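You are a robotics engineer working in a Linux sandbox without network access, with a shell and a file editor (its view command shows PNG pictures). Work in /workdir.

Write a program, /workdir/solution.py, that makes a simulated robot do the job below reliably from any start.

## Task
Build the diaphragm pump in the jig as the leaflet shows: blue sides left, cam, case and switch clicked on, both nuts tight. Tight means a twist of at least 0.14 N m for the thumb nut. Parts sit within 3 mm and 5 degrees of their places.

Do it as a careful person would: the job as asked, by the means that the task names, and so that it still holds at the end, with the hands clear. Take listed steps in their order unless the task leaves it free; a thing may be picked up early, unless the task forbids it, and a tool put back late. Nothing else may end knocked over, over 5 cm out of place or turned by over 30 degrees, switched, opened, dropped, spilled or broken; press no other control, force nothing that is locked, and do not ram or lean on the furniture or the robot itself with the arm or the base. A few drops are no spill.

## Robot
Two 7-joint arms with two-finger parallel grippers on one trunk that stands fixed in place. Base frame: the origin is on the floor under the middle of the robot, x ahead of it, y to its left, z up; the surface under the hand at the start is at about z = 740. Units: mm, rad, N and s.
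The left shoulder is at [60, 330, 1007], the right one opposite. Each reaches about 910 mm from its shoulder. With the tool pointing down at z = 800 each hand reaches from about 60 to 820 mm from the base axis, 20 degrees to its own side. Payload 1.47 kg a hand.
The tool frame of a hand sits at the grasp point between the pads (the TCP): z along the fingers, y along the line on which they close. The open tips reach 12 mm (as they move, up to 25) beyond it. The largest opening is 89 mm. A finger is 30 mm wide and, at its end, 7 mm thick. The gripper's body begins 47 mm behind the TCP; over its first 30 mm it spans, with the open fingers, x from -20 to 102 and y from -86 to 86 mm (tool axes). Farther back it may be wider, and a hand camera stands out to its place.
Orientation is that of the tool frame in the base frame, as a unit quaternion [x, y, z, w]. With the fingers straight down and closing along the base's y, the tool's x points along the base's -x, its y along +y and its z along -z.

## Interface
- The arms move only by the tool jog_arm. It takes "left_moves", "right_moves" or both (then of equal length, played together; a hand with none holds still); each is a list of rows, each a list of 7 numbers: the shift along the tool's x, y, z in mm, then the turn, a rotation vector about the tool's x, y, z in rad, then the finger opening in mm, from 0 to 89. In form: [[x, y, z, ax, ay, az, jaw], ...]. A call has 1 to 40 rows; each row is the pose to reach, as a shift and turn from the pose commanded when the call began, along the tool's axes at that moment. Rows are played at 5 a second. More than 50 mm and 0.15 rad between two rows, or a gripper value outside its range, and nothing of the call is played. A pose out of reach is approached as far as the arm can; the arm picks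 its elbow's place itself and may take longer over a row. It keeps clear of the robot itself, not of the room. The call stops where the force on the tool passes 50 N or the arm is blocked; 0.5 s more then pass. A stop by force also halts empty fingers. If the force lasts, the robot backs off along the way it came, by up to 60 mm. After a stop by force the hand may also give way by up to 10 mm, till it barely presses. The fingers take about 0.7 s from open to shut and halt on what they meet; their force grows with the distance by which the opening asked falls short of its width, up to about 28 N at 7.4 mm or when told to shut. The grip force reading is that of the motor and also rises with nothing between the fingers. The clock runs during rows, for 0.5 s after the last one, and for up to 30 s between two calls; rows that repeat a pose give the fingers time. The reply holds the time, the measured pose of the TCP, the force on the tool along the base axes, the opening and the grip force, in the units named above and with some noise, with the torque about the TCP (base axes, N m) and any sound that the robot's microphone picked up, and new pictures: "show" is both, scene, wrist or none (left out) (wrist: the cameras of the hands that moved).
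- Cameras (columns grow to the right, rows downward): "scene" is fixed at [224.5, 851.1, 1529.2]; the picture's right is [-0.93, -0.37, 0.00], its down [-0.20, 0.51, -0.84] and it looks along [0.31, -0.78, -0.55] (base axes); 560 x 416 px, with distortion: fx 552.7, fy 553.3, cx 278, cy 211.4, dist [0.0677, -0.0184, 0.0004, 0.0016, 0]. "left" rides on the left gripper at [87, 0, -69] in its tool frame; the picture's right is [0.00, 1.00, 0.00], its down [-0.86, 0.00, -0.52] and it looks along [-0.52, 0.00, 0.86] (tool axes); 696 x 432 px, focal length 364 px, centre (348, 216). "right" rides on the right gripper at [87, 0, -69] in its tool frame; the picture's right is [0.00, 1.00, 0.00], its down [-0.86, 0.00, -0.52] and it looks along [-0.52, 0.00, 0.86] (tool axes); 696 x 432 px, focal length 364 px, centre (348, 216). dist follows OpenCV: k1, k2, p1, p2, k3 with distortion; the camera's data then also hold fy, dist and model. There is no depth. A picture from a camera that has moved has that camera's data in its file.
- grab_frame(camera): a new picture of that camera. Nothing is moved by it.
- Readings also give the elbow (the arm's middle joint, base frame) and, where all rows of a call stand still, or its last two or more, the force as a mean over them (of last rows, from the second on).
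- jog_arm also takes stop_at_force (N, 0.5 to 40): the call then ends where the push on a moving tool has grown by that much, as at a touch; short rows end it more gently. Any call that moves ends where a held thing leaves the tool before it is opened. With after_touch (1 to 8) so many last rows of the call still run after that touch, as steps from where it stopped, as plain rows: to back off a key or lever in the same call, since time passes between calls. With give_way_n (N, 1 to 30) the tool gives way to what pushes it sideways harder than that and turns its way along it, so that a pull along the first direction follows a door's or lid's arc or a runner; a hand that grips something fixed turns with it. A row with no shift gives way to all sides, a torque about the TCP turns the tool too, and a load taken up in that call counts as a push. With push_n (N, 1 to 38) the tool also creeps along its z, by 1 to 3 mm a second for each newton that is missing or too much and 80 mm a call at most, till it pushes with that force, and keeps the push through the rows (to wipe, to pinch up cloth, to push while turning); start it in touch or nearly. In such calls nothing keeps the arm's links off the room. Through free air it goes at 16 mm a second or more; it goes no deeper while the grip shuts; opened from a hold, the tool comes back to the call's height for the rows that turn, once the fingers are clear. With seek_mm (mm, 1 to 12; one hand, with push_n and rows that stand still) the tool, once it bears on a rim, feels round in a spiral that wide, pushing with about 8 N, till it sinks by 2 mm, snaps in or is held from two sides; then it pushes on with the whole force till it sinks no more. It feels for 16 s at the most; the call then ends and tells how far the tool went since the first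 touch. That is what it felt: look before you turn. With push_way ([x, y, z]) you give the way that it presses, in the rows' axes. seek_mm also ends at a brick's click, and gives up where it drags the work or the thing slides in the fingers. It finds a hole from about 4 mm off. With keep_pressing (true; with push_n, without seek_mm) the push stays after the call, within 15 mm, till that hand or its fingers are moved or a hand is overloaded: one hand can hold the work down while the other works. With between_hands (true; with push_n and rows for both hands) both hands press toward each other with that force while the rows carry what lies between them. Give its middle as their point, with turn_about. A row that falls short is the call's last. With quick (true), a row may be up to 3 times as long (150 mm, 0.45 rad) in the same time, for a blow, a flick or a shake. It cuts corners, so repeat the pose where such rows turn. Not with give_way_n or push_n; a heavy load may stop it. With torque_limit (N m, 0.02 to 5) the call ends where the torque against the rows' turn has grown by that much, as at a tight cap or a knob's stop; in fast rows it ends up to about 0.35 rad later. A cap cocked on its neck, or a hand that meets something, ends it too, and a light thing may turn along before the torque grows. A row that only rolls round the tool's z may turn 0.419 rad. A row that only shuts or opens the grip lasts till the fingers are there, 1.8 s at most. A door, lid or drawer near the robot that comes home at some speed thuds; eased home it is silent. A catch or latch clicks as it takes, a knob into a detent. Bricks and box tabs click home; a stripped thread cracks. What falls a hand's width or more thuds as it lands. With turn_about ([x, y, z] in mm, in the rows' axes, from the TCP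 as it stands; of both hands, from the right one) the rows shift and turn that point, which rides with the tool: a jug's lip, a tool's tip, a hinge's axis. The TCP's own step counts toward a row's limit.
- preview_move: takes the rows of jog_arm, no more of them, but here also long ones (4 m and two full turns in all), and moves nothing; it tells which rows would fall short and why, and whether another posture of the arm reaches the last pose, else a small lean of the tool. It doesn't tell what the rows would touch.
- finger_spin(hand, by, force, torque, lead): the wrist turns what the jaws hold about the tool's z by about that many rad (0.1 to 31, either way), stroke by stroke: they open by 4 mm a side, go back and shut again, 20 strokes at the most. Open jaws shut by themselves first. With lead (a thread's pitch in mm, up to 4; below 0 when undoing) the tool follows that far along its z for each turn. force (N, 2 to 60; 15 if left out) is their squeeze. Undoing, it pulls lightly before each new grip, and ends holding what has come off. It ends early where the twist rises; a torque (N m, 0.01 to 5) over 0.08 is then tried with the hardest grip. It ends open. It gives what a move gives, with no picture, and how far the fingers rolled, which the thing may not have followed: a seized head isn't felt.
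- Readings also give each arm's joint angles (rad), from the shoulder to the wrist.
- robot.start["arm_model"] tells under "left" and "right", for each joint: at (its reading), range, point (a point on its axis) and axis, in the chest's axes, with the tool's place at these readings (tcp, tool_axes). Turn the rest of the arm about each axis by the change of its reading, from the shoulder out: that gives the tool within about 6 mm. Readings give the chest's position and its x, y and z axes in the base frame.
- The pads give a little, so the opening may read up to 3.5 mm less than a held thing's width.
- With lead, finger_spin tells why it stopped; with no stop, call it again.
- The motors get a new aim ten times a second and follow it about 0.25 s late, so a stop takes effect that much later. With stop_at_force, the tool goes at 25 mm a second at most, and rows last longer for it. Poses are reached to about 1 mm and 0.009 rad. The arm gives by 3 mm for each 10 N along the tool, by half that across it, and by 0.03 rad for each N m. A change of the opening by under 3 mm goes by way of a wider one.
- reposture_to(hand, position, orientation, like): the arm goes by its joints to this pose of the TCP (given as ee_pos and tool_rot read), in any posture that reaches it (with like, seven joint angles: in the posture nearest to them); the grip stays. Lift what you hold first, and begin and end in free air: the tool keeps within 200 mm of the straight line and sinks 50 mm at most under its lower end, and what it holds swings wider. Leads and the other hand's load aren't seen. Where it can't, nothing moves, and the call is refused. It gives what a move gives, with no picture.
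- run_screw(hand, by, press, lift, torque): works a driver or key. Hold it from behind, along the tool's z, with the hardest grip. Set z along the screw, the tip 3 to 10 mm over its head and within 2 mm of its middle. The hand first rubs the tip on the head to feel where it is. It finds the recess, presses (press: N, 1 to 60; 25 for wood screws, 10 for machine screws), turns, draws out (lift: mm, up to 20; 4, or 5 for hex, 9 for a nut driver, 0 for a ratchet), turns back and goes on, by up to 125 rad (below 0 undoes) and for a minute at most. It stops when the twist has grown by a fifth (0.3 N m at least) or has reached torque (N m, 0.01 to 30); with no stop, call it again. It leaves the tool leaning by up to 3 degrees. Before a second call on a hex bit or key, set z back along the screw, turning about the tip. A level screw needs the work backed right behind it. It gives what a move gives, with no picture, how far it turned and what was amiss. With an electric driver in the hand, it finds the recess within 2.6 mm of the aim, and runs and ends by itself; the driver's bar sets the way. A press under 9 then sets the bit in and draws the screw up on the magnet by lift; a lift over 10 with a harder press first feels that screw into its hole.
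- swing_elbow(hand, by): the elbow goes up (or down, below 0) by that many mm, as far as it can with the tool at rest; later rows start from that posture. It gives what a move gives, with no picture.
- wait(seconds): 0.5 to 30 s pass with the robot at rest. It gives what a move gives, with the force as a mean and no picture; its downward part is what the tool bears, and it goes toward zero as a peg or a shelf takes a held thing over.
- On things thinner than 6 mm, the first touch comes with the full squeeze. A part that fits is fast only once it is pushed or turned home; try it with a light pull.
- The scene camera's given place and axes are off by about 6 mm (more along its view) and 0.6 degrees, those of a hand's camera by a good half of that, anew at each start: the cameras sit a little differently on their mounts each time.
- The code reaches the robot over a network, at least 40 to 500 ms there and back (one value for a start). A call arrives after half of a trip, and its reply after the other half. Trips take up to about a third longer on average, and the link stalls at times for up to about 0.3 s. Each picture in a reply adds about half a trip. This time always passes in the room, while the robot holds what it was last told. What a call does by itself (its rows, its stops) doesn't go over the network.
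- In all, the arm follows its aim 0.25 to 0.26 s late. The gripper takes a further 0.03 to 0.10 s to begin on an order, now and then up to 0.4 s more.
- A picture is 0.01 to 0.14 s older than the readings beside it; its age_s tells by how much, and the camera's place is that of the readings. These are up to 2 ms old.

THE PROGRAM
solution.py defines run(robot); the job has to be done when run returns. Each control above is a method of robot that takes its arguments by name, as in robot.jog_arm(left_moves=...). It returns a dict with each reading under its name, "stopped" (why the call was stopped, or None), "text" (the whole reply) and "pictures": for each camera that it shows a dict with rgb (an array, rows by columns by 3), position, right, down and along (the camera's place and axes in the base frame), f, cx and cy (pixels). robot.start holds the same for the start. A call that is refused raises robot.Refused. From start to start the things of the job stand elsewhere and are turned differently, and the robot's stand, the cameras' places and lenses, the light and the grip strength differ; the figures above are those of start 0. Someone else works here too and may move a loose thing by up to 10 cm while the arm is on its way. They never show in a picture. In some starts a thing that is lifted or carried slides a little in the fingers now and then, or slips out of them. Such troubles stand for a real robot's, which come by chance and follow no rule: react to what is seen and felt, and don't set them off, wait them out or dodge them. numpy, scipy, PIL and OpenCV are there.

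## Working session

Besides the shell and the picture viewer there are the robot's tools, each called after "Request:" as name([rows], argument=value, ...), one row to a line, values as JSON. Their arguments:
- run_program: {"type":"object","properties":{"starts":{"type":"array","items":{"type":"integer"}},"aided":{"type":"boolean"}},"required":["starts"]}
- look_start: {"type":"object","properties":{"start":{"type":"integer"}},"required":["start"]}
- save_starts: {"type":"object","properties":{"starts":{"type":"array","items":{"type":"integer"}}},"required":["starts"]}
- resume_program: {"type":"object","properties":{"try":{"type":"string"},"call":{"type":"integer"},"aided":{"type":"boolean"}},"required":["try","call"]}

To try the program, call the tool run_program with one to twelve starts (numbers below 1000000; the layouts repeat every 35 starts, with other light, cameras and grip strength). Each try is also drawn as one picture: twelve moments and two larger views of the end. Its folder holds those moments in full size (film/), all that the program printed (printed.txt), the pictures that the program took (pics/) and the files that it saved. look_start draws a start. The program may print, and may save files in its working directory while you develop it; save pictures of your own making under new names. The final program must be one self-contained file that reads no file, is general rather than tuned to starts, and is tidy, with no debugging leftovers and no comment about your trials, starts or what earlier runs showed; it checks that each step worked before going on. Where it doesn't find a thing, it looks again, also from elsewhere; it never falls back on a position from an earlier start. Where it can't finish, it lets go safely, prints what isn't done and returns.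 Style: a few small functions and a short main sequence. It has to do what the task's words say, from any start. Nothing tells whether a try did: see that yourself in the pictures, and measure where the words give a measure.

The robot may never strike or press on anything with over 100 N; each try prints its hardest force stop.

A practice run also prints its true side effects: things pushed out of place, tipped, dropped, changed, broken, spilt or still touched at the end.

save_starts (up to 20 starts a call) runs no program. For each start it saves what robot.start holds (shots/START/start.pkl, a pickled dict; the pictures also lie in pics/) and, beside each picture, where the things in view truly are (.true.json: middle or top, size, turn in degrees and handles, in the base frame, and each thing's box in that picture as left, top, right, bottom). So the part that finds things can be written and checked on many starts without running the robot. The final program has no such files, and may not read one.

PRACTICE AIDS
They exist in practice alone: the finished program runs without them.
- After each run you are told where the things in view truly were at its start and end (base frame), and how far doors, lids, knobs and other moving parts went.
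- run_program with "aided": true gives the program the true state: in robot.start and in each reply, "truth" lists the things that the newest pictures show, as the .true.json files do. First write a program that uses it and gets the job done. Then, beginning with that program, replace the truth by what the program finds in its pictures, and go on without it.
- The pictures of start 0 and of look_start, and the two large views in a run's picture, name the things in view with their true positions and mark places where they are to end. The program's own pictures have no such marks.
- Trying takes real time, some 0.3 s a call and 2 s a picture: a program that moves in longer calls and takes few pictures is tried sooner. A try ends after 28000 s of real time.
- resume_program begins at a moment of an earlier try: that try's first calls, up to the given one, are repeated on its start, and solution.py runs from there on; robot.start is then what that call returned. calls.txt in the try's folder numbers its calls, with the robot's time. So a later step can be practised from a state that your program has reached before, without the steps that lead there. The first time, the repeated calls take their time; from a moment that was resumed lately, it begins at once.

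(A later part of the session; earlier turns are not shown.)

```bash
cd /workdir; cat src/c_hand.py src/d_bench.py
```

```text
# ---------------------------------------------------------------- the hands

WRIST_BACK, WRIST_ASIDE, ARM_REACH = 246.8, 76.0, 645.0
MOST_SLACK = 440.0                              # with more of its length left over the arm folds up
MOST_ACROSS = 150.0                             # farther over the middle it would meet the other hand at rest
ROLL_RANGE = (0.1, TURN - 1.2)                  # the wrist's free turn, from the arm's heading
ELBOW_OUT = [-1.2, 0.8, 1.5, 2.1, -0.8, 1.1, -2.4]


class Hand:
    """One arm with its gripper and camera."""

    def __init__(self, robot, side):
        self.robot, self.side, self.sign = robot, side, 1 if side == "left" else -1
        start = robot.start
        self.shoulder = np.add(start["chest position"], start["arm_model"][side]["point"][0])
        self.heard, self.snags = [], []                 # sounds, and poses on the way to which the fingers met something
        self.note(start)
        self.aim, self.opening = self.tool, 89.0
        self.given_mount = inv(self.tool) @ self.camera_of(start["pictures"][side])
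        self.mount = self.given_mount

    @staticmethod
    def camera_of(picture):
        camera = pose(*picture["position"])
        camera[:3, :3] = Rotation.from_matrix(np.c_[picture["right"], picture["down"], picture["along"]]).as_matrix()
        return camera

    def note(self, reply):
        self.reply, self.width = reply, reply[self.side + "_width"]
        self.tool = pose(*reply[self.side + "_ee_pos"])
        self.tool[:3, :3] = Rotation.from_quat(reply[self.side + "_tool_rot"]).as_matrix()
        self.heard += [word for word in ("snap", "pop") if word in str(reply.get("heard"))]

    def heading(self, place):
        return np.arctan2(place[1] - self.shoulder[1], place[0] - self.shoulder[0])

    def roll(self, tool):
        """The wrist's turn for a tool pose; 0 has the camera on the shoulder's side."""
        return (self.sign * (yaw_of(tool) - self.heading(tool[:2, 3])) + 0.6) % TURN - 0.6

    def upright(self, place, roll):
        return pose(*place, self.heading(place) + self.sign * roll) @ FLIP

    def leaned(self, tool, lean, pivot=None):
        """The pose with the fingers leaning away from the shoulder."""
        heading, pivot = self.heading(tool[:2, 3]), tool[:3, 3] if pivot is None else pivot
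        return twist([*pivot, lean * np.sin(heading), -lean * np.cos(heading), 0]) @ pose(*-pivot) @ tool

    def slack(self, tool):
        """How much of the arm's length is left over at a pose."""
        to_wrist = apply(inv(tool), self.shoulder) + (0, 0, WRIST_BACK)
        return ARM_REACH - np.hypot(to_wrist[2], norm(to_wrist[:2]) - WRIST_ASIDE)

    def strain(self, tool):
        """How awkward a pose is for the arm; infinite if it can't be taken."""
        roll, slack, camera_height = self.roll(tool), self.slack(tool), apply(tool, (104, 0, -47))[2]
        if not (ROLL_RANGE[0] < roll < ROLL_RANGE[1] and 4 < slack < MOST_SLACK):
            return np.inf
        if camera_height < TABLE + 15 or -self.sign * tool[1, 3] > MOST_ACROSS:
            return np.inf
        wariness = sum(5 * np.exp(-norm((tool - snag) * (1, 1, 1, 0.05)) ** 2) for snag in self.snags)
        return 0.2 * abs(roll - 1.5) + 20 / slack + 20 / (MOST_SLACK - slack) + 5 * tilt_of(tool) + wariness

    def within_reach(self, tool):
        """The pose, leaned as little as the arm's length allows."""
        for lean in np.arange(0, 0.8, 0.01):
            if self.slack(self.leaned(tool, lean)) > 3:
                break
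        return self.leaned(tool, lean)

    def play(self, poses, opening=None, **options):
        """Moves through the poses, a row each; tells why it stopped, or None."""
        self.opening = self.opening if opening is None else float(np.clip(opening, 0, 89))
        for first in range(0, len(poses), 40):
            part = poses[first:first + 40]
            rows = [[*untwist(inv(self.aim) @ goal).tolist(), self.opening] for goal in part]
            self.note(self.robot.jog_arm(**{self.side + "_moves": rows}, **options))
            error = untwist(inv(part[-1]) @ self.tool)
            lost = self.reply["stopped"] or "push_n" in options or norm(error[:3]) > 4 or norm(error[3:]) > 0.03
            self.aim = self.tool if lost else part[-1] @ twist(0.3 * error)
            if self.reply["stopped"]:
                break
        return self.reply["stopped"]

    def line(self, goal, step=25.0):
        """Poses on the straight way from here to the goal."""
        change = untwist(inv(self.aim) @ goal)
        count = int(max(norm(change[:3]) / step, norm(change[3:]) / 0.1)) + 1
        return [self.aim @ twist(change * (k + 1) / count) for k in range(count)]

    def way(self, goal, height):
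        """Poses that rise to the height, cross over with the wrist in its range, and sink to the goal."""
        ends = [self.aim, goal]
        places, rolls = np.array([end[:3, 3] for end in ends]), [self.roll(end) for end in ends]
        tilts = np.array([untwist(end @ inv(self.upright(place, roll)))[3:] for end, place, roll in zip(ends, places, rolls)])
        height = max(height, *places[:, 2])
        poses = []
        for (z0, z1), (s0, s1) in (((places[0, 2], height), (0, 0)), ((height, height), (0, 1)), ((height, places[1, 2]), (1, 1))):
            rows = max(abs(z1 - z0), (s1 - s0) * max(apart(*ends), 300 * abs(rolls[1] - rolls[0]), 400 * norm(tilts[1] - tilts[0]))) / 28
            for share in (1 - np.cos(np.linspace(0, np.pi, int(rows + 1.9))[1:])) / 2:
                s = s0 + share * (s1 - s0)
                place = np.r_[(places[0] + s * (places[1] - places[0]))[:2], z0 + share * (z1 - z0)]
                tool = self.upright(place, rolls[0] + s * (rolls[1] - rolls[0]))
                tool[:3, :3] = twist([0, 0, 0, *(tilts[0] + s * (tilts[1] - tilts[0]))])[:3, :3] @ tool[:3, :3]
                poses.append(self.within_reach(tool))
        return poses + [goal]

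    def travel(self, goal, height=0.0, opening=None):
        poses = self.way(goal, height)
        steps = []
        for before, after in zip([self.aim] + poses, poses):
            change = untwist(inv(before) @ after)
            count = int(max(norm(change[:3]) / 48, norm(change[3:]) / 0.14)) + 1
            steps += [before @ twist(change * (k + 1) / count) for k in range(count)]
        if self.play(steps + [goal], opening):
            raise Trouble(f"the {self.side} hand was stopped on its way")
        self.settle(goal, 3)

    def settle(self, goal, within=0.5):
        """Corrects what is left between the tool and the goal."""
        for _ in range(4):
            error = untwist(inv(goal) @ self.tool)
            if norm(error[:3]) < within and norm(error[3:]) < 0.02 * within:
                return
            self.aim = self.tool
            self.play(self.line(goal, 10) + [goal])
        if norm(error[:3]) > 5 or norm(error[3:]) > 0.06:
            raise Trouble(f"the {self.side} hand did not get where it was going")

    def lower(self, goal, force):
        """Goes to the goal slowly; tells whether something held it up well before."""
        stopped = self.play(self.line(goal, 4) + [goal], stop_at_force=force)
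        return self.tool[2, 3] > goal[2, 3] + (1.5 if stopped else 3)

    def rise(self, by):
        self.play(self.line(self.within_reach(raised(self.aim, by)), 12))

    def set_opening(self, opening):
        self.play([self.aim] * 4, opening)

    def holds(self, width=None):
        """Whether the fingers squeeze something, of this width if one is given."""
        squeezing = self.reply[self.side + "_grasp_force"] > 10 and self.width > self.opening + 2
        return squeezing and (width is None or abs(self.width - width) < 3 + 0.12 * width)

    def look(self):
        self.note(self.robot.wait(seconds=0.5))
        picture = self.robot.grab_frame(camera=self.side)["pictures"][self.side]
        tool = self.tool.copy()
        tool[:3, :3] = (self.camera_of(picture) @ inv(self.given_mount))[:3, :3]
        return View(picture, tool, self.mount, self.width)

    def facing(self, target, distance, roll, lean=0.0):
        """The pose from which the camera looks at the target."""
        for extra in sorted(np.arange(-0.6, 0.8, 0.02), key=abs):
            tool = self.leaned(self.upright(target, roll), lean + extra)
            tool[:3, 3] += target - apply(tool @ self.mount, (0, 0, distance))
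            if 3 < self.slack(tool) < MOST_SLACK - 60:
                break
        return tool

    @property
    def rest(self):
        return pose(380, 390 * self.sign, 960, self.sign * 0.5) @ FLIP

    @property
    def twisted(self):
        """Whether the arm has left the posture with the elbow out."""
        joints = self.reply[self.side + "_joint angles"]
        return not (0.7 < joints[2] < 2.4 and -2.95 < joints[4] < -0.3 and joints[5] > 0.3)

    def unfold(self):
        """Goes to the resting place with the elbow out, from where the whole table is reached."""
        if self.tool[2, 3] < self.rest[2, 3]:
            self.rise(self.rest[2, 3] - self.tool[2, 3])
        for _ in range(2):
            with suppress(self.robot.Refused):
                self.note(self.robot.reposture_to(hand=self.side, position=self.rest[:3, 3].tolist(), like=ELBOW_OUT,
                                                  orientation=Rotation.from_matrix(self.rest[:3, :3]).as_quat().tolist()))
                self.aim = self.tool
                return
            self.travel(self.rest)


# ---------------------------------------------------------------- the bench

CORNER, SIZE = np.array([220, -520]), (760, 1040)       # the map's first cell and its extent, a cell a millimetre
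WORK_AREA = ((-100, 0), (315, 345))                     # from the jig: the middle and half extent of where things may fall
BOLDEST_FIRST = (HOLDER, VALVE_PLATE, HEAD, CASE, MOTOR, WOBBLE, SWITCH, CAM, NUT, BLUE_VALVE, RED_VALVE)


def cells(points):
    """The map's rows and columns for points of the room."""
    index = np.clip(np.rint(points[..., :2] - CORNER).astype(int), 0, np.subtract(SIZE, 1))
    return index[..., 0], index[..., 1]


@cache
def gripper_points(opening, width):
    """Points on the lower side of gripper and wrist, from the opening down to the width, in the tool's frame."""
    tip, inner, outer = tip_reach(width), width / 2 + 2, opening / 2
    paired = [((-15, inner, tip - 40), (15, outer + 8.5, tip)), ((-12, inner, tip - 60), (12, outer + 18, tip - 38)),
              ((-20, 0, -47), (20, outer + 42, -47)), ((20, 0, -47), (104, 24, -47)), ((-42, 0, -77), (42, 55, -77)),
              ((-55, 0, -200), (-55, 50, -100)), ((-100, 0, -290), (-100, 110, -235))]
    points = np.concatenate([grid(*(np.linspace(a, b, int(np.ceil((b - a) / 5)) + 1) for a, b in zip(*box))) for box in paired])
    return np.r_[points, points * (1, -1, 1), ring(48, -78, count=60), ring(58, -78, count=72)]


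class Bench:
    """What is known of the table: the jig, the pump so far, the loose parts and what is in the way."""

    def __init__(self):
        self.jig = self.pump = None                     # the pump has a little play in the jig
        self.built, self.loose = [], {step: None for step in STEPS}
        self.standing = set()                           # the loose parts that are known to stand upright
        self.dead_ends = []                             # the step and pose of each find that could not be taken
        self.mat, self.slopes = np.zeros(SIZE, bool), np.zeros(SIZE, np.float32)

    def things(self, without=None):
        """(kind, pose) of all that stands on the table."""
        loose = [(step.kind, place) for step, place in self.loose.items() if step is not without and place is not None]
        return [(JIG, self.jig), *((step.kind, self.pump @ step.seat) for step in self.built), *loose]

    def chart(self, views):
        """Maps the bare mat. Wide things beside it, like the leaflet, are taken to rise steeply from their rims."""
        ground = grid(*(first + np.arange(0, size, 2) + 0.5 for first, size in zip(CORNER, SIZE)), [TABLE])
        seen = np.max([view.sample(view.colours["mat"], ground) for view in views], 0).reshape(SIZE[0] // 2, -1) > 0.6
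        _, labels, sizes, _ = cv2.connectedComponentsWithStats(cv2.morphologyEx(np.uint8(seen), cv2.MORPH_OPEN, disc(1)))
        other = np.uint8(labels != 1 + sizes[1:, cv2.CC_STAT_AREA].argmax())
        wide = other & cv2.dilate(cv2.morphologyEx(other, cv2.MORPH_OPEN, disc(25)), disc(11))
        wide, other = (cv2.resize(mask, SIZE[::-1], interpolation=cv2.INTER_NEAREST) for mask in (wide, other))
        self.mat = other == 0
        self.slopes = (10 + 1.7 * cv2.distanceTransform(wide, cv2.DIST_L2, 5)) * wide

    def heights(self, things):
        """The map of how high things stand over the table."""
        heights, bands = np.zeros(SIZE, np.float32), []
        for kind, place in things:
            bands += [apply(place, np.r_[one, other]) for _, one, other in kind.bands]
        for band in sorted(bands, key=lambda band: band[:, 2].max()):
            cv2.fillConvexPoly(heights, cv2.convexHull(np.int32(np.c_[cells(band)[::-1]])), band[:, 2].max() - TABLE)
        return np.maximum(heights, self.slopes)

    def gauge(self, without):
        """A function that tells how many millimetres, up to eight, some points keep from the other things."""
        heights, layers = self.heights(self.things(without)), []
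        heights[heights == 0] = -100
        for margin in range(1, 9):
            heights = cv2.dilate(heights, disc(1) if margin % 2 else np.ones((3, 3)))
            layers.append(TABLE + heights + margin)
        layers = np.dstack(layers)
        return lambda points: (points[:, 2:] > layers[cells(points)]).all(0).sum()

    def free_spots(self, step):
        """Places of bare mat between the jig and the robot, the roomiest first."""
        free = self.mat & (self.heights(self.things(step)) == 0)
        room = cv2.distanceTransform(np.uint8(free), cv2.DIST_L2, 5) - step.kind.radius
        places = self.jig[:2, 3] + grid(np.arange(-280, -40, 20), np.arange(-260, 180, 20))
        places = places[room[cells(places)] > 20]
        worth = np.minimum(room[cells(places)], 60) - 0.1 * norm(places - self.jig[:2, 3] + (180, 60), axis=1)
        return [pose(x, y, TABLE) for x, y in places[np.argsort(-worth)]]

    def top_between(self, start, goal):
        """The height of the tallest thing near the straight way between two poses."""
        way = np.linspace(start[:2, 3], goal[:2, 3], 30)
        near = [(kind, place) for kind, place in self.things()
                if norm(way - place[:2, 3], axis=1).min() < kind.radius + 110]
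        return max([TABLE + 30] + [apply(place, kind.points)[:, 2].max() for kind, place in near])

    def places(self, kind, things, around=None, radius=None):
        """The spots of the table at which a part could stand."""
        places = grid(*(first + np.arange(0, size, 3 if kind.symmetry else 1.5) for first, size in zip(CORNER, SIZE)))
        if around is not None:
            places = places[norm(places - around[:2, 3], axis=1) < radius]
        taken = cv2.dilate(np.uint8(self.heights(things) > 0), disc(min(10, int(kind.radius - 2))))
        return places[taken[cells(places)] == 0]

    def masked(self, views):
        """The pictures without the pump, whose parts look like loose ones."""
        pump = [apply(place, kind.points * (1.05, 1.05, 1)) for kind, place in self.things()[1:1 + len(self.built)]]
        return [copy(view).hide(pump) for view in views] if pump else views

    def put(self, step, place, standing=False):
        """Notes where a loose part is; None if that is not known."""
        self.loose[step] = place
        self.standing = self.standing | {step} if standing else self.standing - {step}

    def update(self, views):
        """Forgets the places at which the pictures show bare mat, and looks for the parts that have none."""
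        views = self.masked(views)
        for step, place in self.loose.items():
            if place is not None and bareness(views, step.kind, place) > 0.75:
                self.put(step, None)
        for step in sorted(self.loose, key=lambda step: BOLDEST_FIRST.index(step.kind)):
            if self.loose[step] is None:
                self.loose[step] = self.find(step, views)

    def find(self, step, views, around=None, radius=None):
        """The pose of a loose part that stands in the pictures, or None."""
        return find(views, step.kind, self.places(step.kind, self.things(step), around, radius))

    def blots(self, step, views, around=None, radius=None):
        """The few spots, on the table or on top of things, that show most of a part's colour with nothing to explain it."""
        kind, things = step.kind, self.things(step)
        feet = grid(*(first + np.arange(0, size, 2) for first, size in zip(CORNER, SIZE))).reshape(SIZE[0] // 2, -1, 2)
        feet = np.dstack([feet, TABLE + cv2.erode(self.heights(things), disc(3))[::2, ::2]])
        middles = feet + (0, 0, (kind.radius + kind.height) / 3)
        shown, sights = 0, 0.5
        for view in views:
            behind = view.eye + (middles - view.eye) * (view.eye[2] - TABLE) / np.maximum(view.eye[2] - middles[..., 2:], 1)
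            sight = view.sample(view.clear, middles) * (self.slopes[cells(behind)] == 0)
            shown += sight * view.sample(evidence(view, kind, things)[kind.colour].clip(0), middles)
            sights += sight
        shown *= (self.slopes[::2, ::2] == 0) / sights
        score = cv2.GaussianBlur(shown, (0, 0), kind.radius / 4) - cv2.GaussianBlur(shown, (0, 0), kind.radius)
        score *= (np.abs(feet[..., :2] - self.jig[:2, 3] - WORK_AREA[0]) < WORK_AREA[1]).all(2)
        if around is not None:
            score *= norm(feet[..., :2] - around[:2, 3], axis=2) < radius
        for other, place in self.dead_ends:
            score[norm(feet[..., :2] - place[:2, 3], axis=2) < kind.radius + 20] *= 0.5 if other is step else 1
        found = []
        while len(found) < 3 and score.max() > 0.08:
            foot = feet[np.unravel_index(score.argmax(), score.shape)]
            trace_("blot", foot, score.max())
            found.append(pose(*foot))
            score *= norm(feet[..., :2] - foot[:2], axis=2) > kind.radius + 20
        return found

    def study(self, step, views, guess):
        """Notes how a part stands or lies near a spot that the pictures show from all sides, if it is there."""
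        kind, masked = step.kind, self.masked(views)
        self.put(step, None)
        upright = self.find(step, masked, guess, 110)
        if upright is not None:
            upright, _, met = best_fit(masked, kind.edges, upright, spread(kind, 1.5, 0.1, 0.001), reaches=(3, 2, 1.5))
            trace_("study upright", untwist(upright), met)
            if met > 0.42:
                self.put(step, flat(upright), standing=True)
                return
        for blot in self.blots(step, views, guess, 50)[:1]:
            place, share = attitude(views, [evidence(view, kind, self.things()) for view in views], kind, blot[:3, 3])
            trace_("study fallen", place[:3, 3], place[:3, 2], share)
            if upright is not None and norm((place - upright)[:3, 3]) < 3 and place[2, 2] > 0.99:
                self.put(step, flat(upright), standing=True)
            elif share > 0 and self.slopes[cells(apply(place, kind.middle))] == 0:
                self.put(step, place)
```

```bash
cd /workdir; cat src/e_plan.py
```

```text
# ---------------------------------------------------------------- planning

SPARE = 13                                      # how much wider than a part the fingers come down
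MOST_LEAN = 1.1                                 # the most that the hand can lean close to the table
LEANS = (0, 0.15, -0.15, 0.3, -0.3, 0.45, -0.45, 0.6, -0.6)


@dataclass
class Hold:
    """A hand's hold on a part."""
    hand: Hand
    step: Step
    width: float
    tool: np.ndarray                # the tool's pose in the part's frame
    place: np.ndarray               # the part's pose on the table
    cost: float
    goal: np.ndarray = None         # where it is to be set down, if not in its seat
    view: View = None               # the picture taken when the fingers had shut


def effort(hand, gauge, width, tool):
    """What it costs to bring the open fingers to a pose; infinite if the arm or the room falls short."""
    strain = hand.strain(tool)
    room = gauge(apply(tool, gripper_points(width + SPARE, width))) if strain < np.inf else 0
    return strain + 0.2 * (8 - room) ** 2 if room > 1 else np.inf


def best_first(holds):
    return sorted((hold for hold in holds if hold.cost < np.inf), key=lambda hold: hold.cost)


def seating_holds(hands, gauge, step, place, seat):
    """The holds with which a part can go from its place right to its seat."""
    holds = []
    for hand, grip in product(hands, step.grips):
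        tool = grip.tool()
        seating = hand.strain(raised(seat, step.entry + 5) @ tool)
        if seating < np.inf:
            holds += [Hold(hand, step, grip.width, tool, place @ turn, seating + effort(hand, gauge, grip.width, place @ turn @ tool))
                      for turn in step.kind.turns]
    return best_first(holds)


def carrying_holds(hands, gauge, step, place):
    """All holds with which a part can be taken from its place, with a leaning hand if need be."""
    holds = []
    for hand, grip, lean in product(hands, step.kind.grips, LEANS):
        tool = grip.tool(lean)
        holds += [Hold(hand, step, grip.width, tool, place @ turn, effort(hand, gauge, grip.width, place @ turn @ tool))
                  for turn in step.kind.turns]
    return best_first(holds)


def plan_moving(hands, bench, step):
    """A hold on a standing part and a roomy place to set it down at, from where it is easily seated; or None."""
    gauge, place, seat = bench.gauge(step), bench.loose[step], bench.pump @ step.seat
    for hold, spot in product(carrying_holds(hands, gauge, step, place)[:3], bench.free_spots(step)[:25]):
        turn = hold.hand.heading(spot[:2, 3]) - hold.hand.heading(place[:2, 3])
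        for extra in (0, 0.5, -0.5, 1, -1, 1.6, -1.6, 2.3, -2.3, 3.1):
            goal = spot @ pose(yaw=yaw_of(hold.place) + turn + extra)
            if effort(hold.hand, gauge, hold.width, goal @ hold.tool) < 5:
                onward = seating_holds(hands, gauge, step, goal, seat)
                if onward and onward[0].cost < 4.5:
                    return replace(hold, goal=goal)
    return None


def plan_seating(hands, bench, step):
    """The hold to take a standing part to its seat with, or first to a better place; or None."""
    direct = seating_holds(hands, bench.gauge(step), step, bench.loose[step], bench.pump @ step.seat)[:1]
    moving = None if direct and direct[0].cost < 5 else plan_moving(hands, bench, step)
    return direct[0] if direct and (moving is None or direct[0].cost < moving.cost + 4) else moving


def grounded(kind, place):
    """A part's pose, moved so that it rests on the origin."""
    _, across, up = apply(place, kind.points).T
    return pose(-apply(place, kind.middle)[0], -(across.min() + across.max()) / 2, -up.min()) @ place


def righting_turns(kind, lying, lean):
    """(angle, cost) of turns about y that stand a part up, or lay it on its side if it is upside down, or leave it."""
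    fallen = (np.arctan2(-lying[0, 2], lying[2, 2]) + 2.6) % TURN - 2.6
    wanted, steady = (fallen, 0.6 * kind.tipping) if fallen < 2.6 else (fallen - QUARTER, 0.25)
    turn = min(wanted, lean + MOST_LEAN)
    useful = abs(lying[1, 2]) < 0.3 < wanted < turn + steady
    return [(0, 25), (turn, 2 * ((wanted - turn) / steady) ** 2)][:1 + useful]


def righting_holds(hands, gauge, step, place):
    """Holds on a fallen part, with the fingers closing level. Their goals are for a wrist on the origin's +x side."""
    kind, holds, ahead = step.kind, [], place[:3, 2] if tilt_of(place) > 0.3 else place[:3, 0]
    axis = np.linspace((0, 0, kind.waist), (0, 0, kind.height), 10)
    for quarter, lean in product(range(4), (0, 0.1, 0.2, 0.3, 0.45, 0.6)):
        lying = grounded(kind, pose(yaw=quarter * QUARTER - np.arctan2(ahead[1], ahead[0])) @ place)
        width = round(np.ptp(apply(lying, kind.points)[:, 1]))
        for turn, cost in righting_turns(kind, lying, lean) if width + SPARE < 89 else ():
            turned, tip = grounded(kind, twist([0, 0, 0, 0, turn, 0]) @ lying), tip_reach(width)
            for low, aside in product(np.linspace(1.5, apply(lying, kind.middle)[2], 5)[:-1], range(-14, 15, 1 if turn else 4)):
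                tool = inv(lying) @ Grip(0, width, low, aside).tool(lean)
                along, _, deep = apply(inv(tool), axis).T
                depths = np.minimum(15 - np.abs(along), tip - deep).clip(0, 5)
                bite = (depths.mean() + depths.max()) / 2
                drop = max(0, 1.5 - apply(turned @ tool, spots(tip, (-15, 0), (15, 0)))[:, 2].min())
                if bite > 2 and drop < 7:
                    holds += [Hold(hand, step, width, tool, place, goal=raised(turned, drop),
                                   cost=cost + 0.8 * drop + 20 / bite + effort(hand, gauge, width, place @ tool)) for hand in hands]
    return best_first(holds)


def plan_righting(hands, bench, step):
    """A hold on a fallen part and the pose to set it down in; or None."""
    gauge, free = bench.gauge(step), bench.free_spots(step)
    holds = righting_holds(hands, gauge, step, bench.loose[step])
    for hold in sorted({hold.hand: hold for hold in holds[::-1]}.values(), key=lambda hold: hold.cost):
        goals = [spot @ pose(yaw=hold.hand.heading(spot[:2, 3]) + hold.hand.sign * roll) @ hold.goal
                 for spot, roll in product(free, (3.65, 3.4))]
        costs = [effort(hold.hand, gauge, hold.width, goal @ hold.tool) + 0.005 * rank for rank, goal in enumerate(goals)]
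        if min(costs, default=np.inf) < np.inf:
            return replace(hold, goal=goals[np.argmin(costs)])
    return None
```

```bash
cd /workdir; cat src/f_work.py; cat dev/harness.py dev/hook.py dev/x_slip.py; cat dev/mis.sh; cat dev/rs.py
```

```text
# ---------------------------------------------------------------- the work

HOVER = 70
NUT_TORQUE = 0.17                               # N m; a nut counts as tight from 0.14 on
SURVEY = ((440, 220, 0.15, -0.3), (660, 220, 0.15, -0.2), (700, 220, 3.1, 0.5), (680, 30, 2.8, 0.5),
          (570, 40, 2.8, 0.4), (690, 40, 0.15, -0.1), (470, 40, 0.15, -0.3))     # x, y, roll and lean of each look
ROUND_THE_JIG = ((250, 0.2, 0), (180, 0.2, 0.3), (180, 0.9, 0), (190, 1.8, -0.2), (230, 1.8, 0.2), (180, 3, 0))
ROUND_A_PART = ((0.2, 0.25), (1.6, 0), (3.0, -0.25), (4.4, 0))
FEELING = np.r_[np.zeros((1, 3)), ring(1, 0, count=6), ring(2, 0, count=10), ring(3, 0, count=12)]     # where a seat is felt for


class Fitter:
    """The two hands at the bench."""

    def __init__(self, robot):
        self.hands = [Hand(robot, side) for side in ("left", "right")]
        self.bench, self.busy, self.hold, self.flaws = Bench(), None, None, []

    def nearest(self, point):
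        return min(self.hands, key=lambda hand: norm(hand.shoulder - point))

    def go(self, hand, goal, opening=None, load=25.0):
        """Takes a hand to the goal, with its load clear of all things and the other hand at rest."""
        if self.busy not in (None, hand):
            self.busy.travel(self.busy.rest)
        self.busy = hand
        if hand.twisted and self.hold is None:
            hand.unfold()
        top = TABLE + 90 if self.bench.jig is None else self.bench.top_between(hand.aim, goal)
        hand.travel(goal, top + load + 12, opening)

    def look_at(self, hand, target, distance, roll, lean=0.0):
        lowest = TABLE + 100 if self.bench.jig is None else self.bench.top_between(pose(*target), pose(*target)) + 35
        while hand.facing(target, distance, roll, lean)[2, 3] < lowest:
            distance += 5
        self.go(hand, hand.facing(target, distance, roll, lean), 89)
        return hand.look()

    def sweep(self, turn=0.0):
        """Pictures of the whole table, one after the other, each with its hand."""
        for hand, (x, y, roll, lean) in product(self.hands, SURVEY):
            yield hand, self.look_at(hand, np.array([x, y * hand.sign, TABLE]), 320, roll + turn, lean)

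    def survey(self):
        """Finds the jig, sets the cameras right by it, maps the table and finds the parts."""
        for turn in (0, 1.2):
            seen = list(self.sweep(turn))
            places = grid(np.arange(400, 800, 3), np.arange(-300, 300, 3))
            finds = [find for _, view in seen for find in detect(view, JIG, places)]
            score, guess = max(finds, key=itemgetter(0), default=(0, None))
            if score > 0.4:
                break
        else:
            raise Stuck("the jig was not found")
        first = self.calibrate(self.hands[1], guess)
        both = first + self.calibrate(self.hands[0], flat(first))
        self.bench.jig = self.bench.pump = flat(both / 2)
        for hand, view in seen:
            view.mount = hand.mount
        self.bench.chart([view for _, view in seen])
        self.bench.update([view for _, view in seen])
        self.bench.standing = {step for step, place in self.bench.loose.items() if place is not None}

    def calibrate(self, hand, guess):
        """Finds from pictures of the jig how the hand's camera sits, and returns the jig's pose."""
        for turn in (0, 0.4, 0.8):
            views = [self.look_at(hand, guess[:3, 3] + (0, 0, 25), distance, roll + turn, lean) for distance, roll, lean in ROUND_THE_JIG]
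            jig, mount, met = best_fit(views, JIG.edges, guess, [4, 4, 1, 0.003, 0.003, 0.1], [4, 4, 4, 0.008, 0.008, 0.008],
                                       reaches=(12, 8, 6, 4, 3, 2, 1.5))
            trace_("calibrate", hand.side, untwist(jig), untwist(inv(hand.given_mount) @ mount) * (1, 1, 1, 1e3, 1e3, 1e3), met)
            if met > 0.33:
                hand.mount = mount
                return jig
        raise Stuck(f"the {hand.side} camera did not get a clear sight of the jig")

    def examine(self, step, guess):
        """Looks at a spot from all sides; tells whether the part is there."""
        target, gauge, views = apply(guess, step.kind.middle), self.bench.gauge(step), []
        hand = self.nearest(target)
        for roll, lean in ROUND_A_PART:
            for distance in 2 * step.kind.radius + np.arange(140, 300, 10):
                if gauge(apply(raised(hand.facing(target, distance, roll, lean), -20), gripper_points(89, 89))) == 8:
                    break
            views.append(self.look_at(hand, target, distance, roll, lean))
        self.bench.update(views)
        self.bench.study(step, views, guess)
        place = self.bench.loose[step]
        if step.kind is CAM and place is not None and place[:3, 2] @ guess[:3, 2] < -0.5:
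            self.bench.put(step, place @ CAM_OVER)
        return place is not None

    def search(self, step):
        """Finds out where and how a part lies: where it was last seen, below the busy hand, or anywhere on the table."""
        bench, below = self.bench, np.r_[self.busy.tool[:2, 3], TABLE]

        def nearby(turn):
            hand = self.nearest(below)
            for roll, lean in ((3, 0.3), (0.8, -0.2)):
                yield hand, self.look_at(hand, below, 280, roll + turn, lean)

        if bench.loose[step] is not None and self.examine(step, bench.loose[step]):
            return
        for looks in (nearby(0), nearby(1.2), self.sweep(), self.sweep(1.2)):
            views = [view for _, view in looks]
            bench.update(views)
            glimpsed = [] if bench.loose[step] is None else [bench.loose[step]]
            if any(self.examine(step, guess) for guess in glimpsed + bench.blots(step, views)):
                return
        raise Stuck(f"the {step.kind.name} was not found")

    def locate(self, hold):
        """Makes sure from above that a part still stands at its place, and notes exactly where."""
        step, kind, view = hold.step, hold.step.kind, hold.hand.look()
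        self.bench.update([view])
        views = self.bench.masked([view])
        starts, found = [hold.place], self.bench.find(step, views, hold.place, 8)
        if found is not None:
            starts.append(min((found @ turn for turn in kind.turns), key=lambda turned: abs(yaw_of(inv(hold.place) @ turned))))
        fits = [fit(views, kind.edges, start, spread(kind, 2, 0.1, 0.001), reaches=(6, 4, 3, 2, 1.5)) for start in starts]
        place, _, met = max(fits, key=itemgetter(2))
        trace_("hover", untwist(inv(hold.place) @ place), [round(float(f[2]), 2) for f in fits])
        if met < 0.33 or abs(yaw_of(inv(hold.place) @ place)) > 0.15:
            self.bench.standing.discard(step)
            raise Trouble(f"the {kind.name} has been moved")
        hold.place = flat(place)
        self.bench.put(step, hold.place, standing=True)

    def take(self, hold):
        """Shuts the fingers on a part and, if it stands, notes how it lies in them."""
        hand, kind, standing = hold.hand, hold.step.kind, hold.step in self.bench.standing
        trace_("plan", kind.name, hand.side, untwist(hold.place)[[0, 1, 5]], "roll", hand.roll(hold.place @ hold.tool), "lean", tilt_of(hold.place @ hold.tool), "cost", hold.cost, "goal", hold.goal is not None and (hold.goal[:3, 3], hold.goal[2, 2].round(2)))
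        wider = not standing and effort(hand, self.bench.gauge(hold.step), hold.width + 10, hold.place @ hold.tool) < np.inf
        self.go(hand, hand.within_reach(raised(hold.place @ hold.tool, HOVER)), hold.width + SPARE + 10 * wider)
        if standing:
            self.locate(hold)
        tool = hold.place @ hold.tool
        self.bench.standing.discard(hold.step)
        if hand.lower(raised(tool, kind.height), 6) or hand.lower(tool, 6):
            hand.snags.append(tool)
            raise Trouble(f"the fingers met something on the way to the {kind.name}")
        hand.settle(tool, 0.8)
        hand.set_opening(hold.width - 12)
        gripped = hand.holds(hold.width)
        if gripped and standing:
            hold.view = hand.look()
            place, _, met = best_fit([hold.view], kind.edges, hold.place, spread(kind, 1, 0.2, 0.005), reaches=(5, 3, 2, 1.5))
            trace_("taken", untwist(inv(hold.place) @ place), met, hand.width)
            gripped, hold.tool = met > 0.22, inv(place) @ hold.view.tool
        if not gripped:
            self.let_go(hold)
            raise Trouble(f"the fingers missed the {kind.name}")
        self.bench.put(hold.step, None)
        self.hold = hold

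    def check_grip(self, hold, rows_allowed):
        """Checks that the part has not slid in the fingers."""
        kind = hold.step.kind
        rows, alike = slide(hold.view, hold.hand.look(), apply(hold.view.tool @ inv(hold.tool), kind.outline))
        trace_("carried", rows, alike, hold.hand.width)
        if not hold.hand.holds(hold.width) or abs(rows) > rows_allowed or alike < 0.3:
            raise Trouble(f"the {kind.name} slid in the fingers")

    def let_go(self, hold):
        """Takes the load off, opens the fingers and lifts them clear."""
        hand, self.hold = hold.hand, None
        hand.aim = raised(hand.tool, np.clip(0.3 * hand.reply[hand.side + "_force"][2], 0, 6))
        hand.set_opening(max(hand.width, hold.width) + SPARE if hand.holds() else hold.width + SPARE)
        hand.rise(HOVER)

    def set_down(self, hold, place):
        """Carries the part to a place on the table and lets go of it once it touches."""
        hand, tool = hold.hand, place @ hold.tool
        self.go(hand, raised(tool, 20), load=tool[2, 3] - TABLE + 5 if hold.view else 110)
        hand.lower(raised(tool, -2), 3)
        held = hand.holds()
        self.let_go(hold)
        self.bench.put(hold.step, place if held else None, standing=held and place is hold.goal and hold.view is not None)

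    def make_safe(self):
        """After a mishap: puts back what is left in the fingers, or else lifts them clear."""
        hand, hold = self.busy, self.hold
        if hold is not None and hand.holds():
            self.set_down(hold, hold.place)
        elif hand.tool[2, 3] < TABLE + 2 * HOVER:
            hand.rise(TABLE + 2 * HOVER - hand.tool[2, 3])
        self.hold = None

    def make_room(self, step):
        """Moves away the nearest loose part that keeps the fingers from this one."""
        gaps = {other: apart(self.bench.loose[other], self.bench.loose[step]) - other.kind.radius - step.kind.radius
                for other in self.bench.standing - {step}}
        for other in sorted(gaps, key=gaps.get):
            hold = plan_moving(self.hands, self.bench, other) if gaps[other] < 60 else None
            if hold is not None:
                self.take(hold)
                self.set_down(hold, hold.goal)
                return
        self.bench.dead_ends.append((step, self.bench.loose[step]))
        self.bench.put(step, None)
        raise Trouble(f"there is no room to take hold of the {step.kind.name}")

    def insert(self, hold):
        """Carries the part to its seat and lowers it in, feeling for the way where it catches, and clicks it on."""
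        hand, step, seat = hold.hand, hold.step, self.bench.pump @ hold.step.seat
        slack = 6.5 if step.kind is NUT else 3.5 if step.clicks else 1.5

        def gap():
            if not hand.holds(hold.width):
                raise Trouble(f"the {step.kind.name} slipped out of the fingers")
            trace_("gap", untwist(inv(seat) @ hand.tool @ inv(hold.tool)), hand.heard)
            return (hand.tool @ inv(hold.tool))[2, 3] - seat[2, 3]

        self.go(hand, raised(seat, step.entry + 5) @ hold.tool, load=hold.tool[2, 3])
        self.check_grip(hold, 2)
        hand.heard.clear()
        height = step.entry + 3
        for shift in FEELING:
            aim = seat @ pose(*shift)
            hand.settle(raised(aim, height) @ hold.tool)
            hand.lower(raised(aim, -1) @ hold.tool, 4)
            if gap() > slack:
                hand.play([hand.aim] * 4, push_n=7)
            if gap() < slack or "snap" in hand.heard:
                break
            height = gap() + 2
            hand.play([raised(hand.tool, 3.5)] * 2)
            self.check_grip(hold, 5)
        else:
            raise Trouble(f"the {step.kind.name} does not go into its seat")
        for force in (8, 13, 18) if step.clicks else ():
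            if "snap" not in hand.heard:
                hand.play([hand.aim] * 5, push_n=force)
                gap()
        if step.clicks and "snap" not in hand.heard:
            if step.kind is CAM:
                hold.place, hold.tool = hold.place @ CAM_OVER, CAM_OVER @ hold.tool
            raise Trouble(f"the {step.kind.name} did not click on")

    def spin(self, hold):
        """Spins a nut down its stud, with the finger tips just over the head's boss."""
        hand, seat, self.hold = hold.hand, self.bench.pump @ hold.step.seat, None
        for lead in (0.8, 0.1, 0.1, 0.1, 0.1):
            hand.note(hand.robot.finger_spin(hand=hand.side, by=13, lead=lead, force=25, torque=NUT_TORQUE))
            hand.aim, why = hand.tool, hand.reply["stopped"] or ""
            hand.set_opening(hold.width + 10)
            if "twist" in why:
                return
            if "nothing" in why:
                raise Trouble("the thumb nut came off its stud")
            hand.settle(hand.upright((*seat[:2, 3], seat[2, 3] + 8.5 + tip_reach(hold.width)), hand.roll(hand.tool)))

    def wring(self, hold, limit):
        """Gives a nut a slow turn with a deep grip beside the boss; tells whether it withstood this twist."""
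        hand, seat = hold.hand, self.bench.pump @ hold.step.seat
        strokes = [[seat @ grip.tool() @ pose(yaw=angle) for angle in np.arange(-0.4, 0.41, 0.04)]
                   for grip in both_ways([-QUARTER / 2], hold.width, 3.5)]
        stroke = min(strokes, key=lambda stroke: hand.strain(stroke[0]) + hand.strain(stroke[-1]))
        hand.travel(raised(stroke[0], 12))
        hand.lower(stroke[0], 5)
        hand.set_opening(0)
        gripped = hand.holds(hold.width)
        stopped = gripped and hand.play(stroke, torque_limit=limit)
        hand.set_opening(hold.width + 10)
        trace_("stroke", limit, untwist(inv(stroke[0]) @ hand.tool), stopped)
        if not gripped:
            raise Trouble("the thumb nut came off its stud")
        return "torque" in (stopped or "")

    def tighten(self, hold):
        """Runs a nut down, makes sure that it is tight and gives it a little more."""
        self.spin(hold)
        if not any(self.wring(hold, NUT_TORQUE) for _ in range(30)):
            self.flaws.append("a thumb nut was not felt to be tight")
        for _ in range(3):
            self.wring(hold, 1.5 * NUT_TORQUE)

    def inspect(self, step, hand, turn):
        """Tells from two pictures whether the part sits in its seat, and notes how the pump stands now."""
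        seat, roll = self.bench.pump @ step.seat, hand.roll(hand.tool)
        height = max(self.bench.top_between(seat, seat) + 30, seat[2, 3] + step.kind.height + 65)
        views = []
        for roll in roll + np.sign(2 - roll) * np.array([turn, turn + 1.4]):
            self.go(hand, hand.within_reach(hand.upright((*seat[:2, 3], height), roll)), 89)
            views.append(hand.look())
        seen, _, met = best_fit(views, step.kind.edges, seat, spread(step.kind, 1.5, 1.5, 0.02), reaches=(8, 6, 4, 3, 2, 1.5))
        off = untwist(inv(self.bench.jig @ step.seat) @ seen)
        trace_("inspect", off * (1, 1, 1, 1e2, 1e2, 1e2), met)
        if met < 0.25 or norm(off[:2]) > 2.8 or not -3.5 < off[2] < 2.2 or norm(off[3:]) > 0.08:
            return False
        for top in [built for built in self.bench.built if built.kind in (CASE, HOLDER, VALVE_PLATE, HEAD)][-1:]:
            seen, _, met = fit(views, top.kind.edges, self.bench.pump @ top.seat, spread(top.kind, 1.5, 1.5, 0.02))
            trace_("pump", untwist(inv(self.bench.pump @ top.seat) @ seen) * (1, 1, 1, 1e2, 1e2, 1e2), met)
            if met > 0.33:
                self.bench.pump = flat(seen)
        return True

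    def mount(self, hold):
        """Seats and fastens the part in the fingers. A click, a tight thread or a long way in proves its seat; else the pictures must."""
        step, bench = hold.step, self.bench
        self.insert(hold)
        if step.kind is NUT:
            self.tighten(hold)
        self.let_go(hold)
        del bench.loose[step]
        bench.built.append(step)
        seen = any(self.inspect(step, hold.hand, turn) for turn in (0, 0.5))
        if not (seen or step.clicks or step.kind is NUT or step.entry > 20):
            bench.put(bench.built.pop(), None)
            raise Trouble(f"the {step.kind.name} does not sit right")

    def advance(self, step):
        """Brings a part one move nearer to its seat: stands it up, gives it room, shifts it, or mounts it."""
        if step not in self.bench.standing:
            self.search(step)
        hold = (plan_seating if step in self.bench.standing else plan_righting)(self.hands, self.bench, step)
        if hold is None:
            self.make_room(step)
        else:
            self.take(hold)
            self.mount(hold) if hold.goal is None else self.set_down(hold, hold.goal)

    def fit_on(self, step):
        """Does one step of the leaflet, with more tries where something goes wrong."""
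        for _ in range(16):
            try:
                self.make_safe()
                self.advance(step)
            except (Trouble, self.busy.robot.Refused) as trouble:
                print(f"Mishap: {trouble}.")
            if step in self.bench.built:
                return
        raise Stuck(f"the {step.kind.name} could not be fitted")


def run(robot):
    fitter = Fitter(robot)
    try:
        for hand in fitter.hands:
            hand.unfold()
        fitter.survey()
        for step in STEPS:
            fitter.fit_on(step)
    except (Trouble, Stuck, robot.Refused) as reason:
        missing = [step.kind.name for step in STEPS if step not in fitter.bench.built]
        fitter.flaws.append(f"{reason}; not fitted: {', '.join(missing)}")
    if fitter.busy is not None:
        with suppress(Trouble, robot.Refused):
            fitter.make_safe()
            fitter.busy.travel(fitter.busy.rest, opening=89)
    print(f"Not done: {'; '.join(fitter.flaws)}." if fitter.flaws else "The pump is built.")


# ---- dev harness
import pickle, io, base64, zlib, time, traceback
np.set_printoptions(precision=2, suppress=True, linewidth=190)
LOG = open('log.txt', 'w')
def log(*a):
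    LOG.write(" ".join(map(str, a)) + "\n"); LOG.flush()
class Proxy:
    def __init__(self, robot, n=0):
        self._r, self.n, self.start, self.Refused, self.last, self.truth = robot, n, robot.start, robot.Refused, robot.start, {}
        self.told = set()
    def __getattr__(self, name):
        f = getattr(self._r, name)
        def call(**kw):
            self.n += 1
            r = f(**kw)
            if 'left_ee_pos' in r: self.last = r
            if name == 'grab_frame' and r.get('truth'):
                self.truth = r['truth']
                for t in (self.truth['things'] if isinstance(self.truth, dict) else self.truth)[:12]:
                    key = (t['name'], round(t['centre'][0] / 10), round(t['centre'][1] / 10))
                    if abs(t.get('tilt', 0)) > 8 and key not in self.told and t['name'] in NAMES:
                        self.told.add(key); log('   TRUTH', {k: v for k, v in t.items() if k != 'box'})
            side = kw.get('hand') or ('left' if 'left_moves' in kw else 'right' if 'right_moves' in kw else None)
            opts = {k: v for k, v in kw.items() if not k.endswith('_moves') and k != 'hand'}
            if side and name not in ('preview_move', 'reposture_to') and (opts or r.get('stopped') or r.get('heard') or VERBOSE):
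                extra = [l for l in r['text'].split('\n') if not l.startswith(('left_', 'right_', 'time_s', 'chest', 'left joints', 'right joints'))]
                extra = [l.replace('; the commanded pose is now the measured one', '') for l in extra]
                log(f'   #{self.n} t{r["time_s"]:.0f} {name} {side} {opts} pos', np.array(r[side + '_ee_pos']), 'F', np.array(r[side + '_force']), 'T', np.array(r[side + '_wrist_torque']), 'w', r[side + '_width'], 'g', r[side + '_grasp_force'], '|', ' '.join(extra)[:400])
            return r
        return call
VERBOSE = False
NAMES = ('large motor','wobble plate','diaphragm holder','valve plate','blue inlet valve','red outlet valve','pump head','brass cam','crank case','thumb nut','pressure switch')
_robot = [None]
def save(name, obj):
    named = {id(v): k for k, v in globals().items() if isinstance(v, Kind) or (isinstance(v, type) and v.__module__ == Kind.__module__)}
    named.update({id(st): f'STEPS[{i}]' for i, st in enumerate(STEPS)})
    class P(pickle.Pickler):
        def persistent_id(self, o):
            return 'robot' if o is _robot[0] else named.get(id(o))
        def reducer_override(self, o):
            if id(type(o)) in named and not isinstance(o, (Kind, Proxy, Step)):
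                return type(o).__new__ if False else object.__new__, (type(o),), {k: v for k, v in o.__dict__.items() if k not in ('colours',) or True}
            return NotImplemented
    b = io.BytesIO(); P(b).dump((_robot[0].n, _n[0], obj))
    open(f'st_{name}_{_robot[0].n}.pkl', 'wb').write(zlib.compress(b.getvalue(), 1))
    log(f'== saved {name} at call {_robot[0].n}')
def restore(path):
    class U(pickle.Unpickler):
        def persistent_load(self, k):
            return _robot[0] if k == 'robot' else eval(k, globals())
    _robot[0].n, _n[0], obj = U(io.BytesIO(zlib.decompress(open(path, 'rb').read()))).load()
    return obj
_n = [0]
_look = Hand.look
def _logged_look(self, *a, **k):
    v = _look(self, *a, **k); _n[0] += 1
    pickle.dump(dict(side=self.side, pic=dict(rgb=v.rgb.astype('u1'), f=v.focal, cx=v.centre[0] + .5, cy=v.centre[1] + .5), tool=v.tool, mount=v.mount, opening=self.width, truth=_robot[0].truth), open(f'v{_n[0]:03d}.pkl', 'wb'))
    log(f'   view {_n[0]} {self.side} call {_robot[0].n}')
    return v
Hand.look = _logged_look
def wrap(robot):
    _robot[0] = Proxy(robot)
    return _robot[0]

_travel = Hand.travel
_joints = []
def _logged_travel(self, goal, *a, **k):
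    j0 = self.reply[self.side + '_joint angles']
    try:
        _travel(self, goal, *a, **k)
        _joints.append(self.reply[self.side + '_joint angles'])
        if self.twisted: log('TWISTED', self.side, _joints[-1], goal[:3, 3], round(self.roll(goal), 2), round(tilt_of(goal), 2))
    except Trouble:
        log('TRAVEL FAILED', self.side, 'goal', goal[:3, 3], 'roll', self.roll(goal), 'tilt', tilt_of(goal), 'at', self.tool[:3, 3], self.roll(self.tool), tilt_of(self.tool), 'joints', j0, '->', self.reply[self.side + '_joint angles'], self.reply[self.side + '_elbow'], '|', ' '.join(l for l in self.reply['text'].split('\n') if not l.startswith(('left_', 'right_', 'time_s', 'chest'))))
        raise
Hand.travel = _logged_travel

def resume(path, hands=lambda S: S.hands):
    S = restore(path)
    r = _robot[0].wait(seconds=0.5)
    for h in hands(S):
        h.note(r); log('resync', h.side, untwist(inv(h.aim) @ h.tool)); h.aim = h.tool
    return S

def trace_(*a):
    log(f'[{_robot[0].n}]', *[round(float(x), 2) if isinstance(x, (float, np.floating)) else x for x in a])
_print = print
def print(*a, **k):
    log('PRINT', *a); _print(*a, **k)
_fit_on = Fitter.fit_on
def _saved_fit_on(self, step):
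    save(f'step{STEPS.index(step)}', self)
    t = time.process_time()
    _fit_on(self, step)
    log(f'== done {step.kind.name}, cpu {time.process_time() - t:.0f}')
Fitter.fit_on = _saved_fit_on
_run = run
def run(robot):
    try:
        _run(wrap(robot))
    except Exception:
        log(traceback.format_exc()); raise
    if _joints: log('JOINTS', np.min(_joints, 0), np.max(_joints, 0))

# ---- dev only: let go of parts on the way, to exercise the recovery
_drop, _dropped, _rng = [None], set(), []
_play = Hand.play
def _play2(self, poses, opening=None, **o):
    if _drop[0] is None or len(poses) < 6 or o or not self.holds(): return _play(self, poses, opening, **o)
    k = int(_drop[0] * (len(poses) - 3)) + 2; _drop[0] = None
    first = max(0, k - 36)
    if first and _play(self, poses[:first]): return self.reply['stopped']
    part = poses[first:k + 2]
    rows = [[*untwist(inv(self.aim) @ g).tolist(), self.opening if i < len(part) - 2 else min(89, self.width + 5)] for i, g in enumerate(part)]
    self.note(self.robot.jog_arm(**{self.side + '_moves': rows})); self.aim = self.tool
    log('FORCED DROP at', self.tool[:3, 3], 'row', k, 'of', len(poses))
    _play(self, [self.aim] * 4)
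    return 'forced drop'
Hand.play = _play2
_insert = Fitter.insert
def _insert2(self, hold):
    if not _rng: _rng.append(np.random.default_rng(int(abs(hold.hand.robot.start['left_ee_pos'][0] * 10))))
    if hold.step not in _dropped:
        _dropped.add(hold.step)
        if _rng[0].random() < 0.36: _drop[0] = _rng[0].uniform(0.35, 0.95)
    try: _insert(self, hold)
    finally: _drop[0] = None
Fitter.insert = _insert2
#!/bin/sh
# mis.sh RUN_startS from to : the log between two steps, short
awk "/saved step$2 /{f=1} /saved step$3 /{f=0} f" /workdir/runs/$1/log.txt | sed 's/stops so far: [0-9]*, the hardest at [0-9]* N//; s/; the commanded pose.*//; s/joints \[.*joints allow a turn about the tool.s z of: [^]]*]//' | grep -v -E "^   view|stop_at_force.: 6\} pos.*\| *$|\] gap|\] pump" | cut -c1-${4:-190}
import os,sys,glob,json
os.chdir('/tmp')
exec(''.join(open(f).read() for f in sorted(glob.glob('/workdir/src/*.py'))+['/workdir/dev/harness.py']))
def trace_(*a): print(*[round(float(x), 2) if isinstance(x, (float, np.floating)) else x for x in a])
class R_: start={};Refused=Exception
wrap(R_())
os.chdir('/workdir');sys.path.insert(0,'dev')
_t=open('dev/lib.py').read();exec(_t[_t.index('from mont'):])
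def state(run,name): return restore(glob.glob(f'runs/{run}/st_{name}_*.pkl')[0])
def vw(run,k,F=None):
    v=load(f'runs/{run}/v{k:03d}.pkl')
    if F: v.mount=[h for h in F.hands if h.side==v.side][0].mount
    return v
def chartpic(B):
    H=B.heights(B.things());return np.ascontiguousarray(np.dstack([np.clip(H*3,0,255),B.mat*90,np.clip(H,0,255)+(H>0)*60]).clip(0,255).astype('u1')[::-1,::-1])
```

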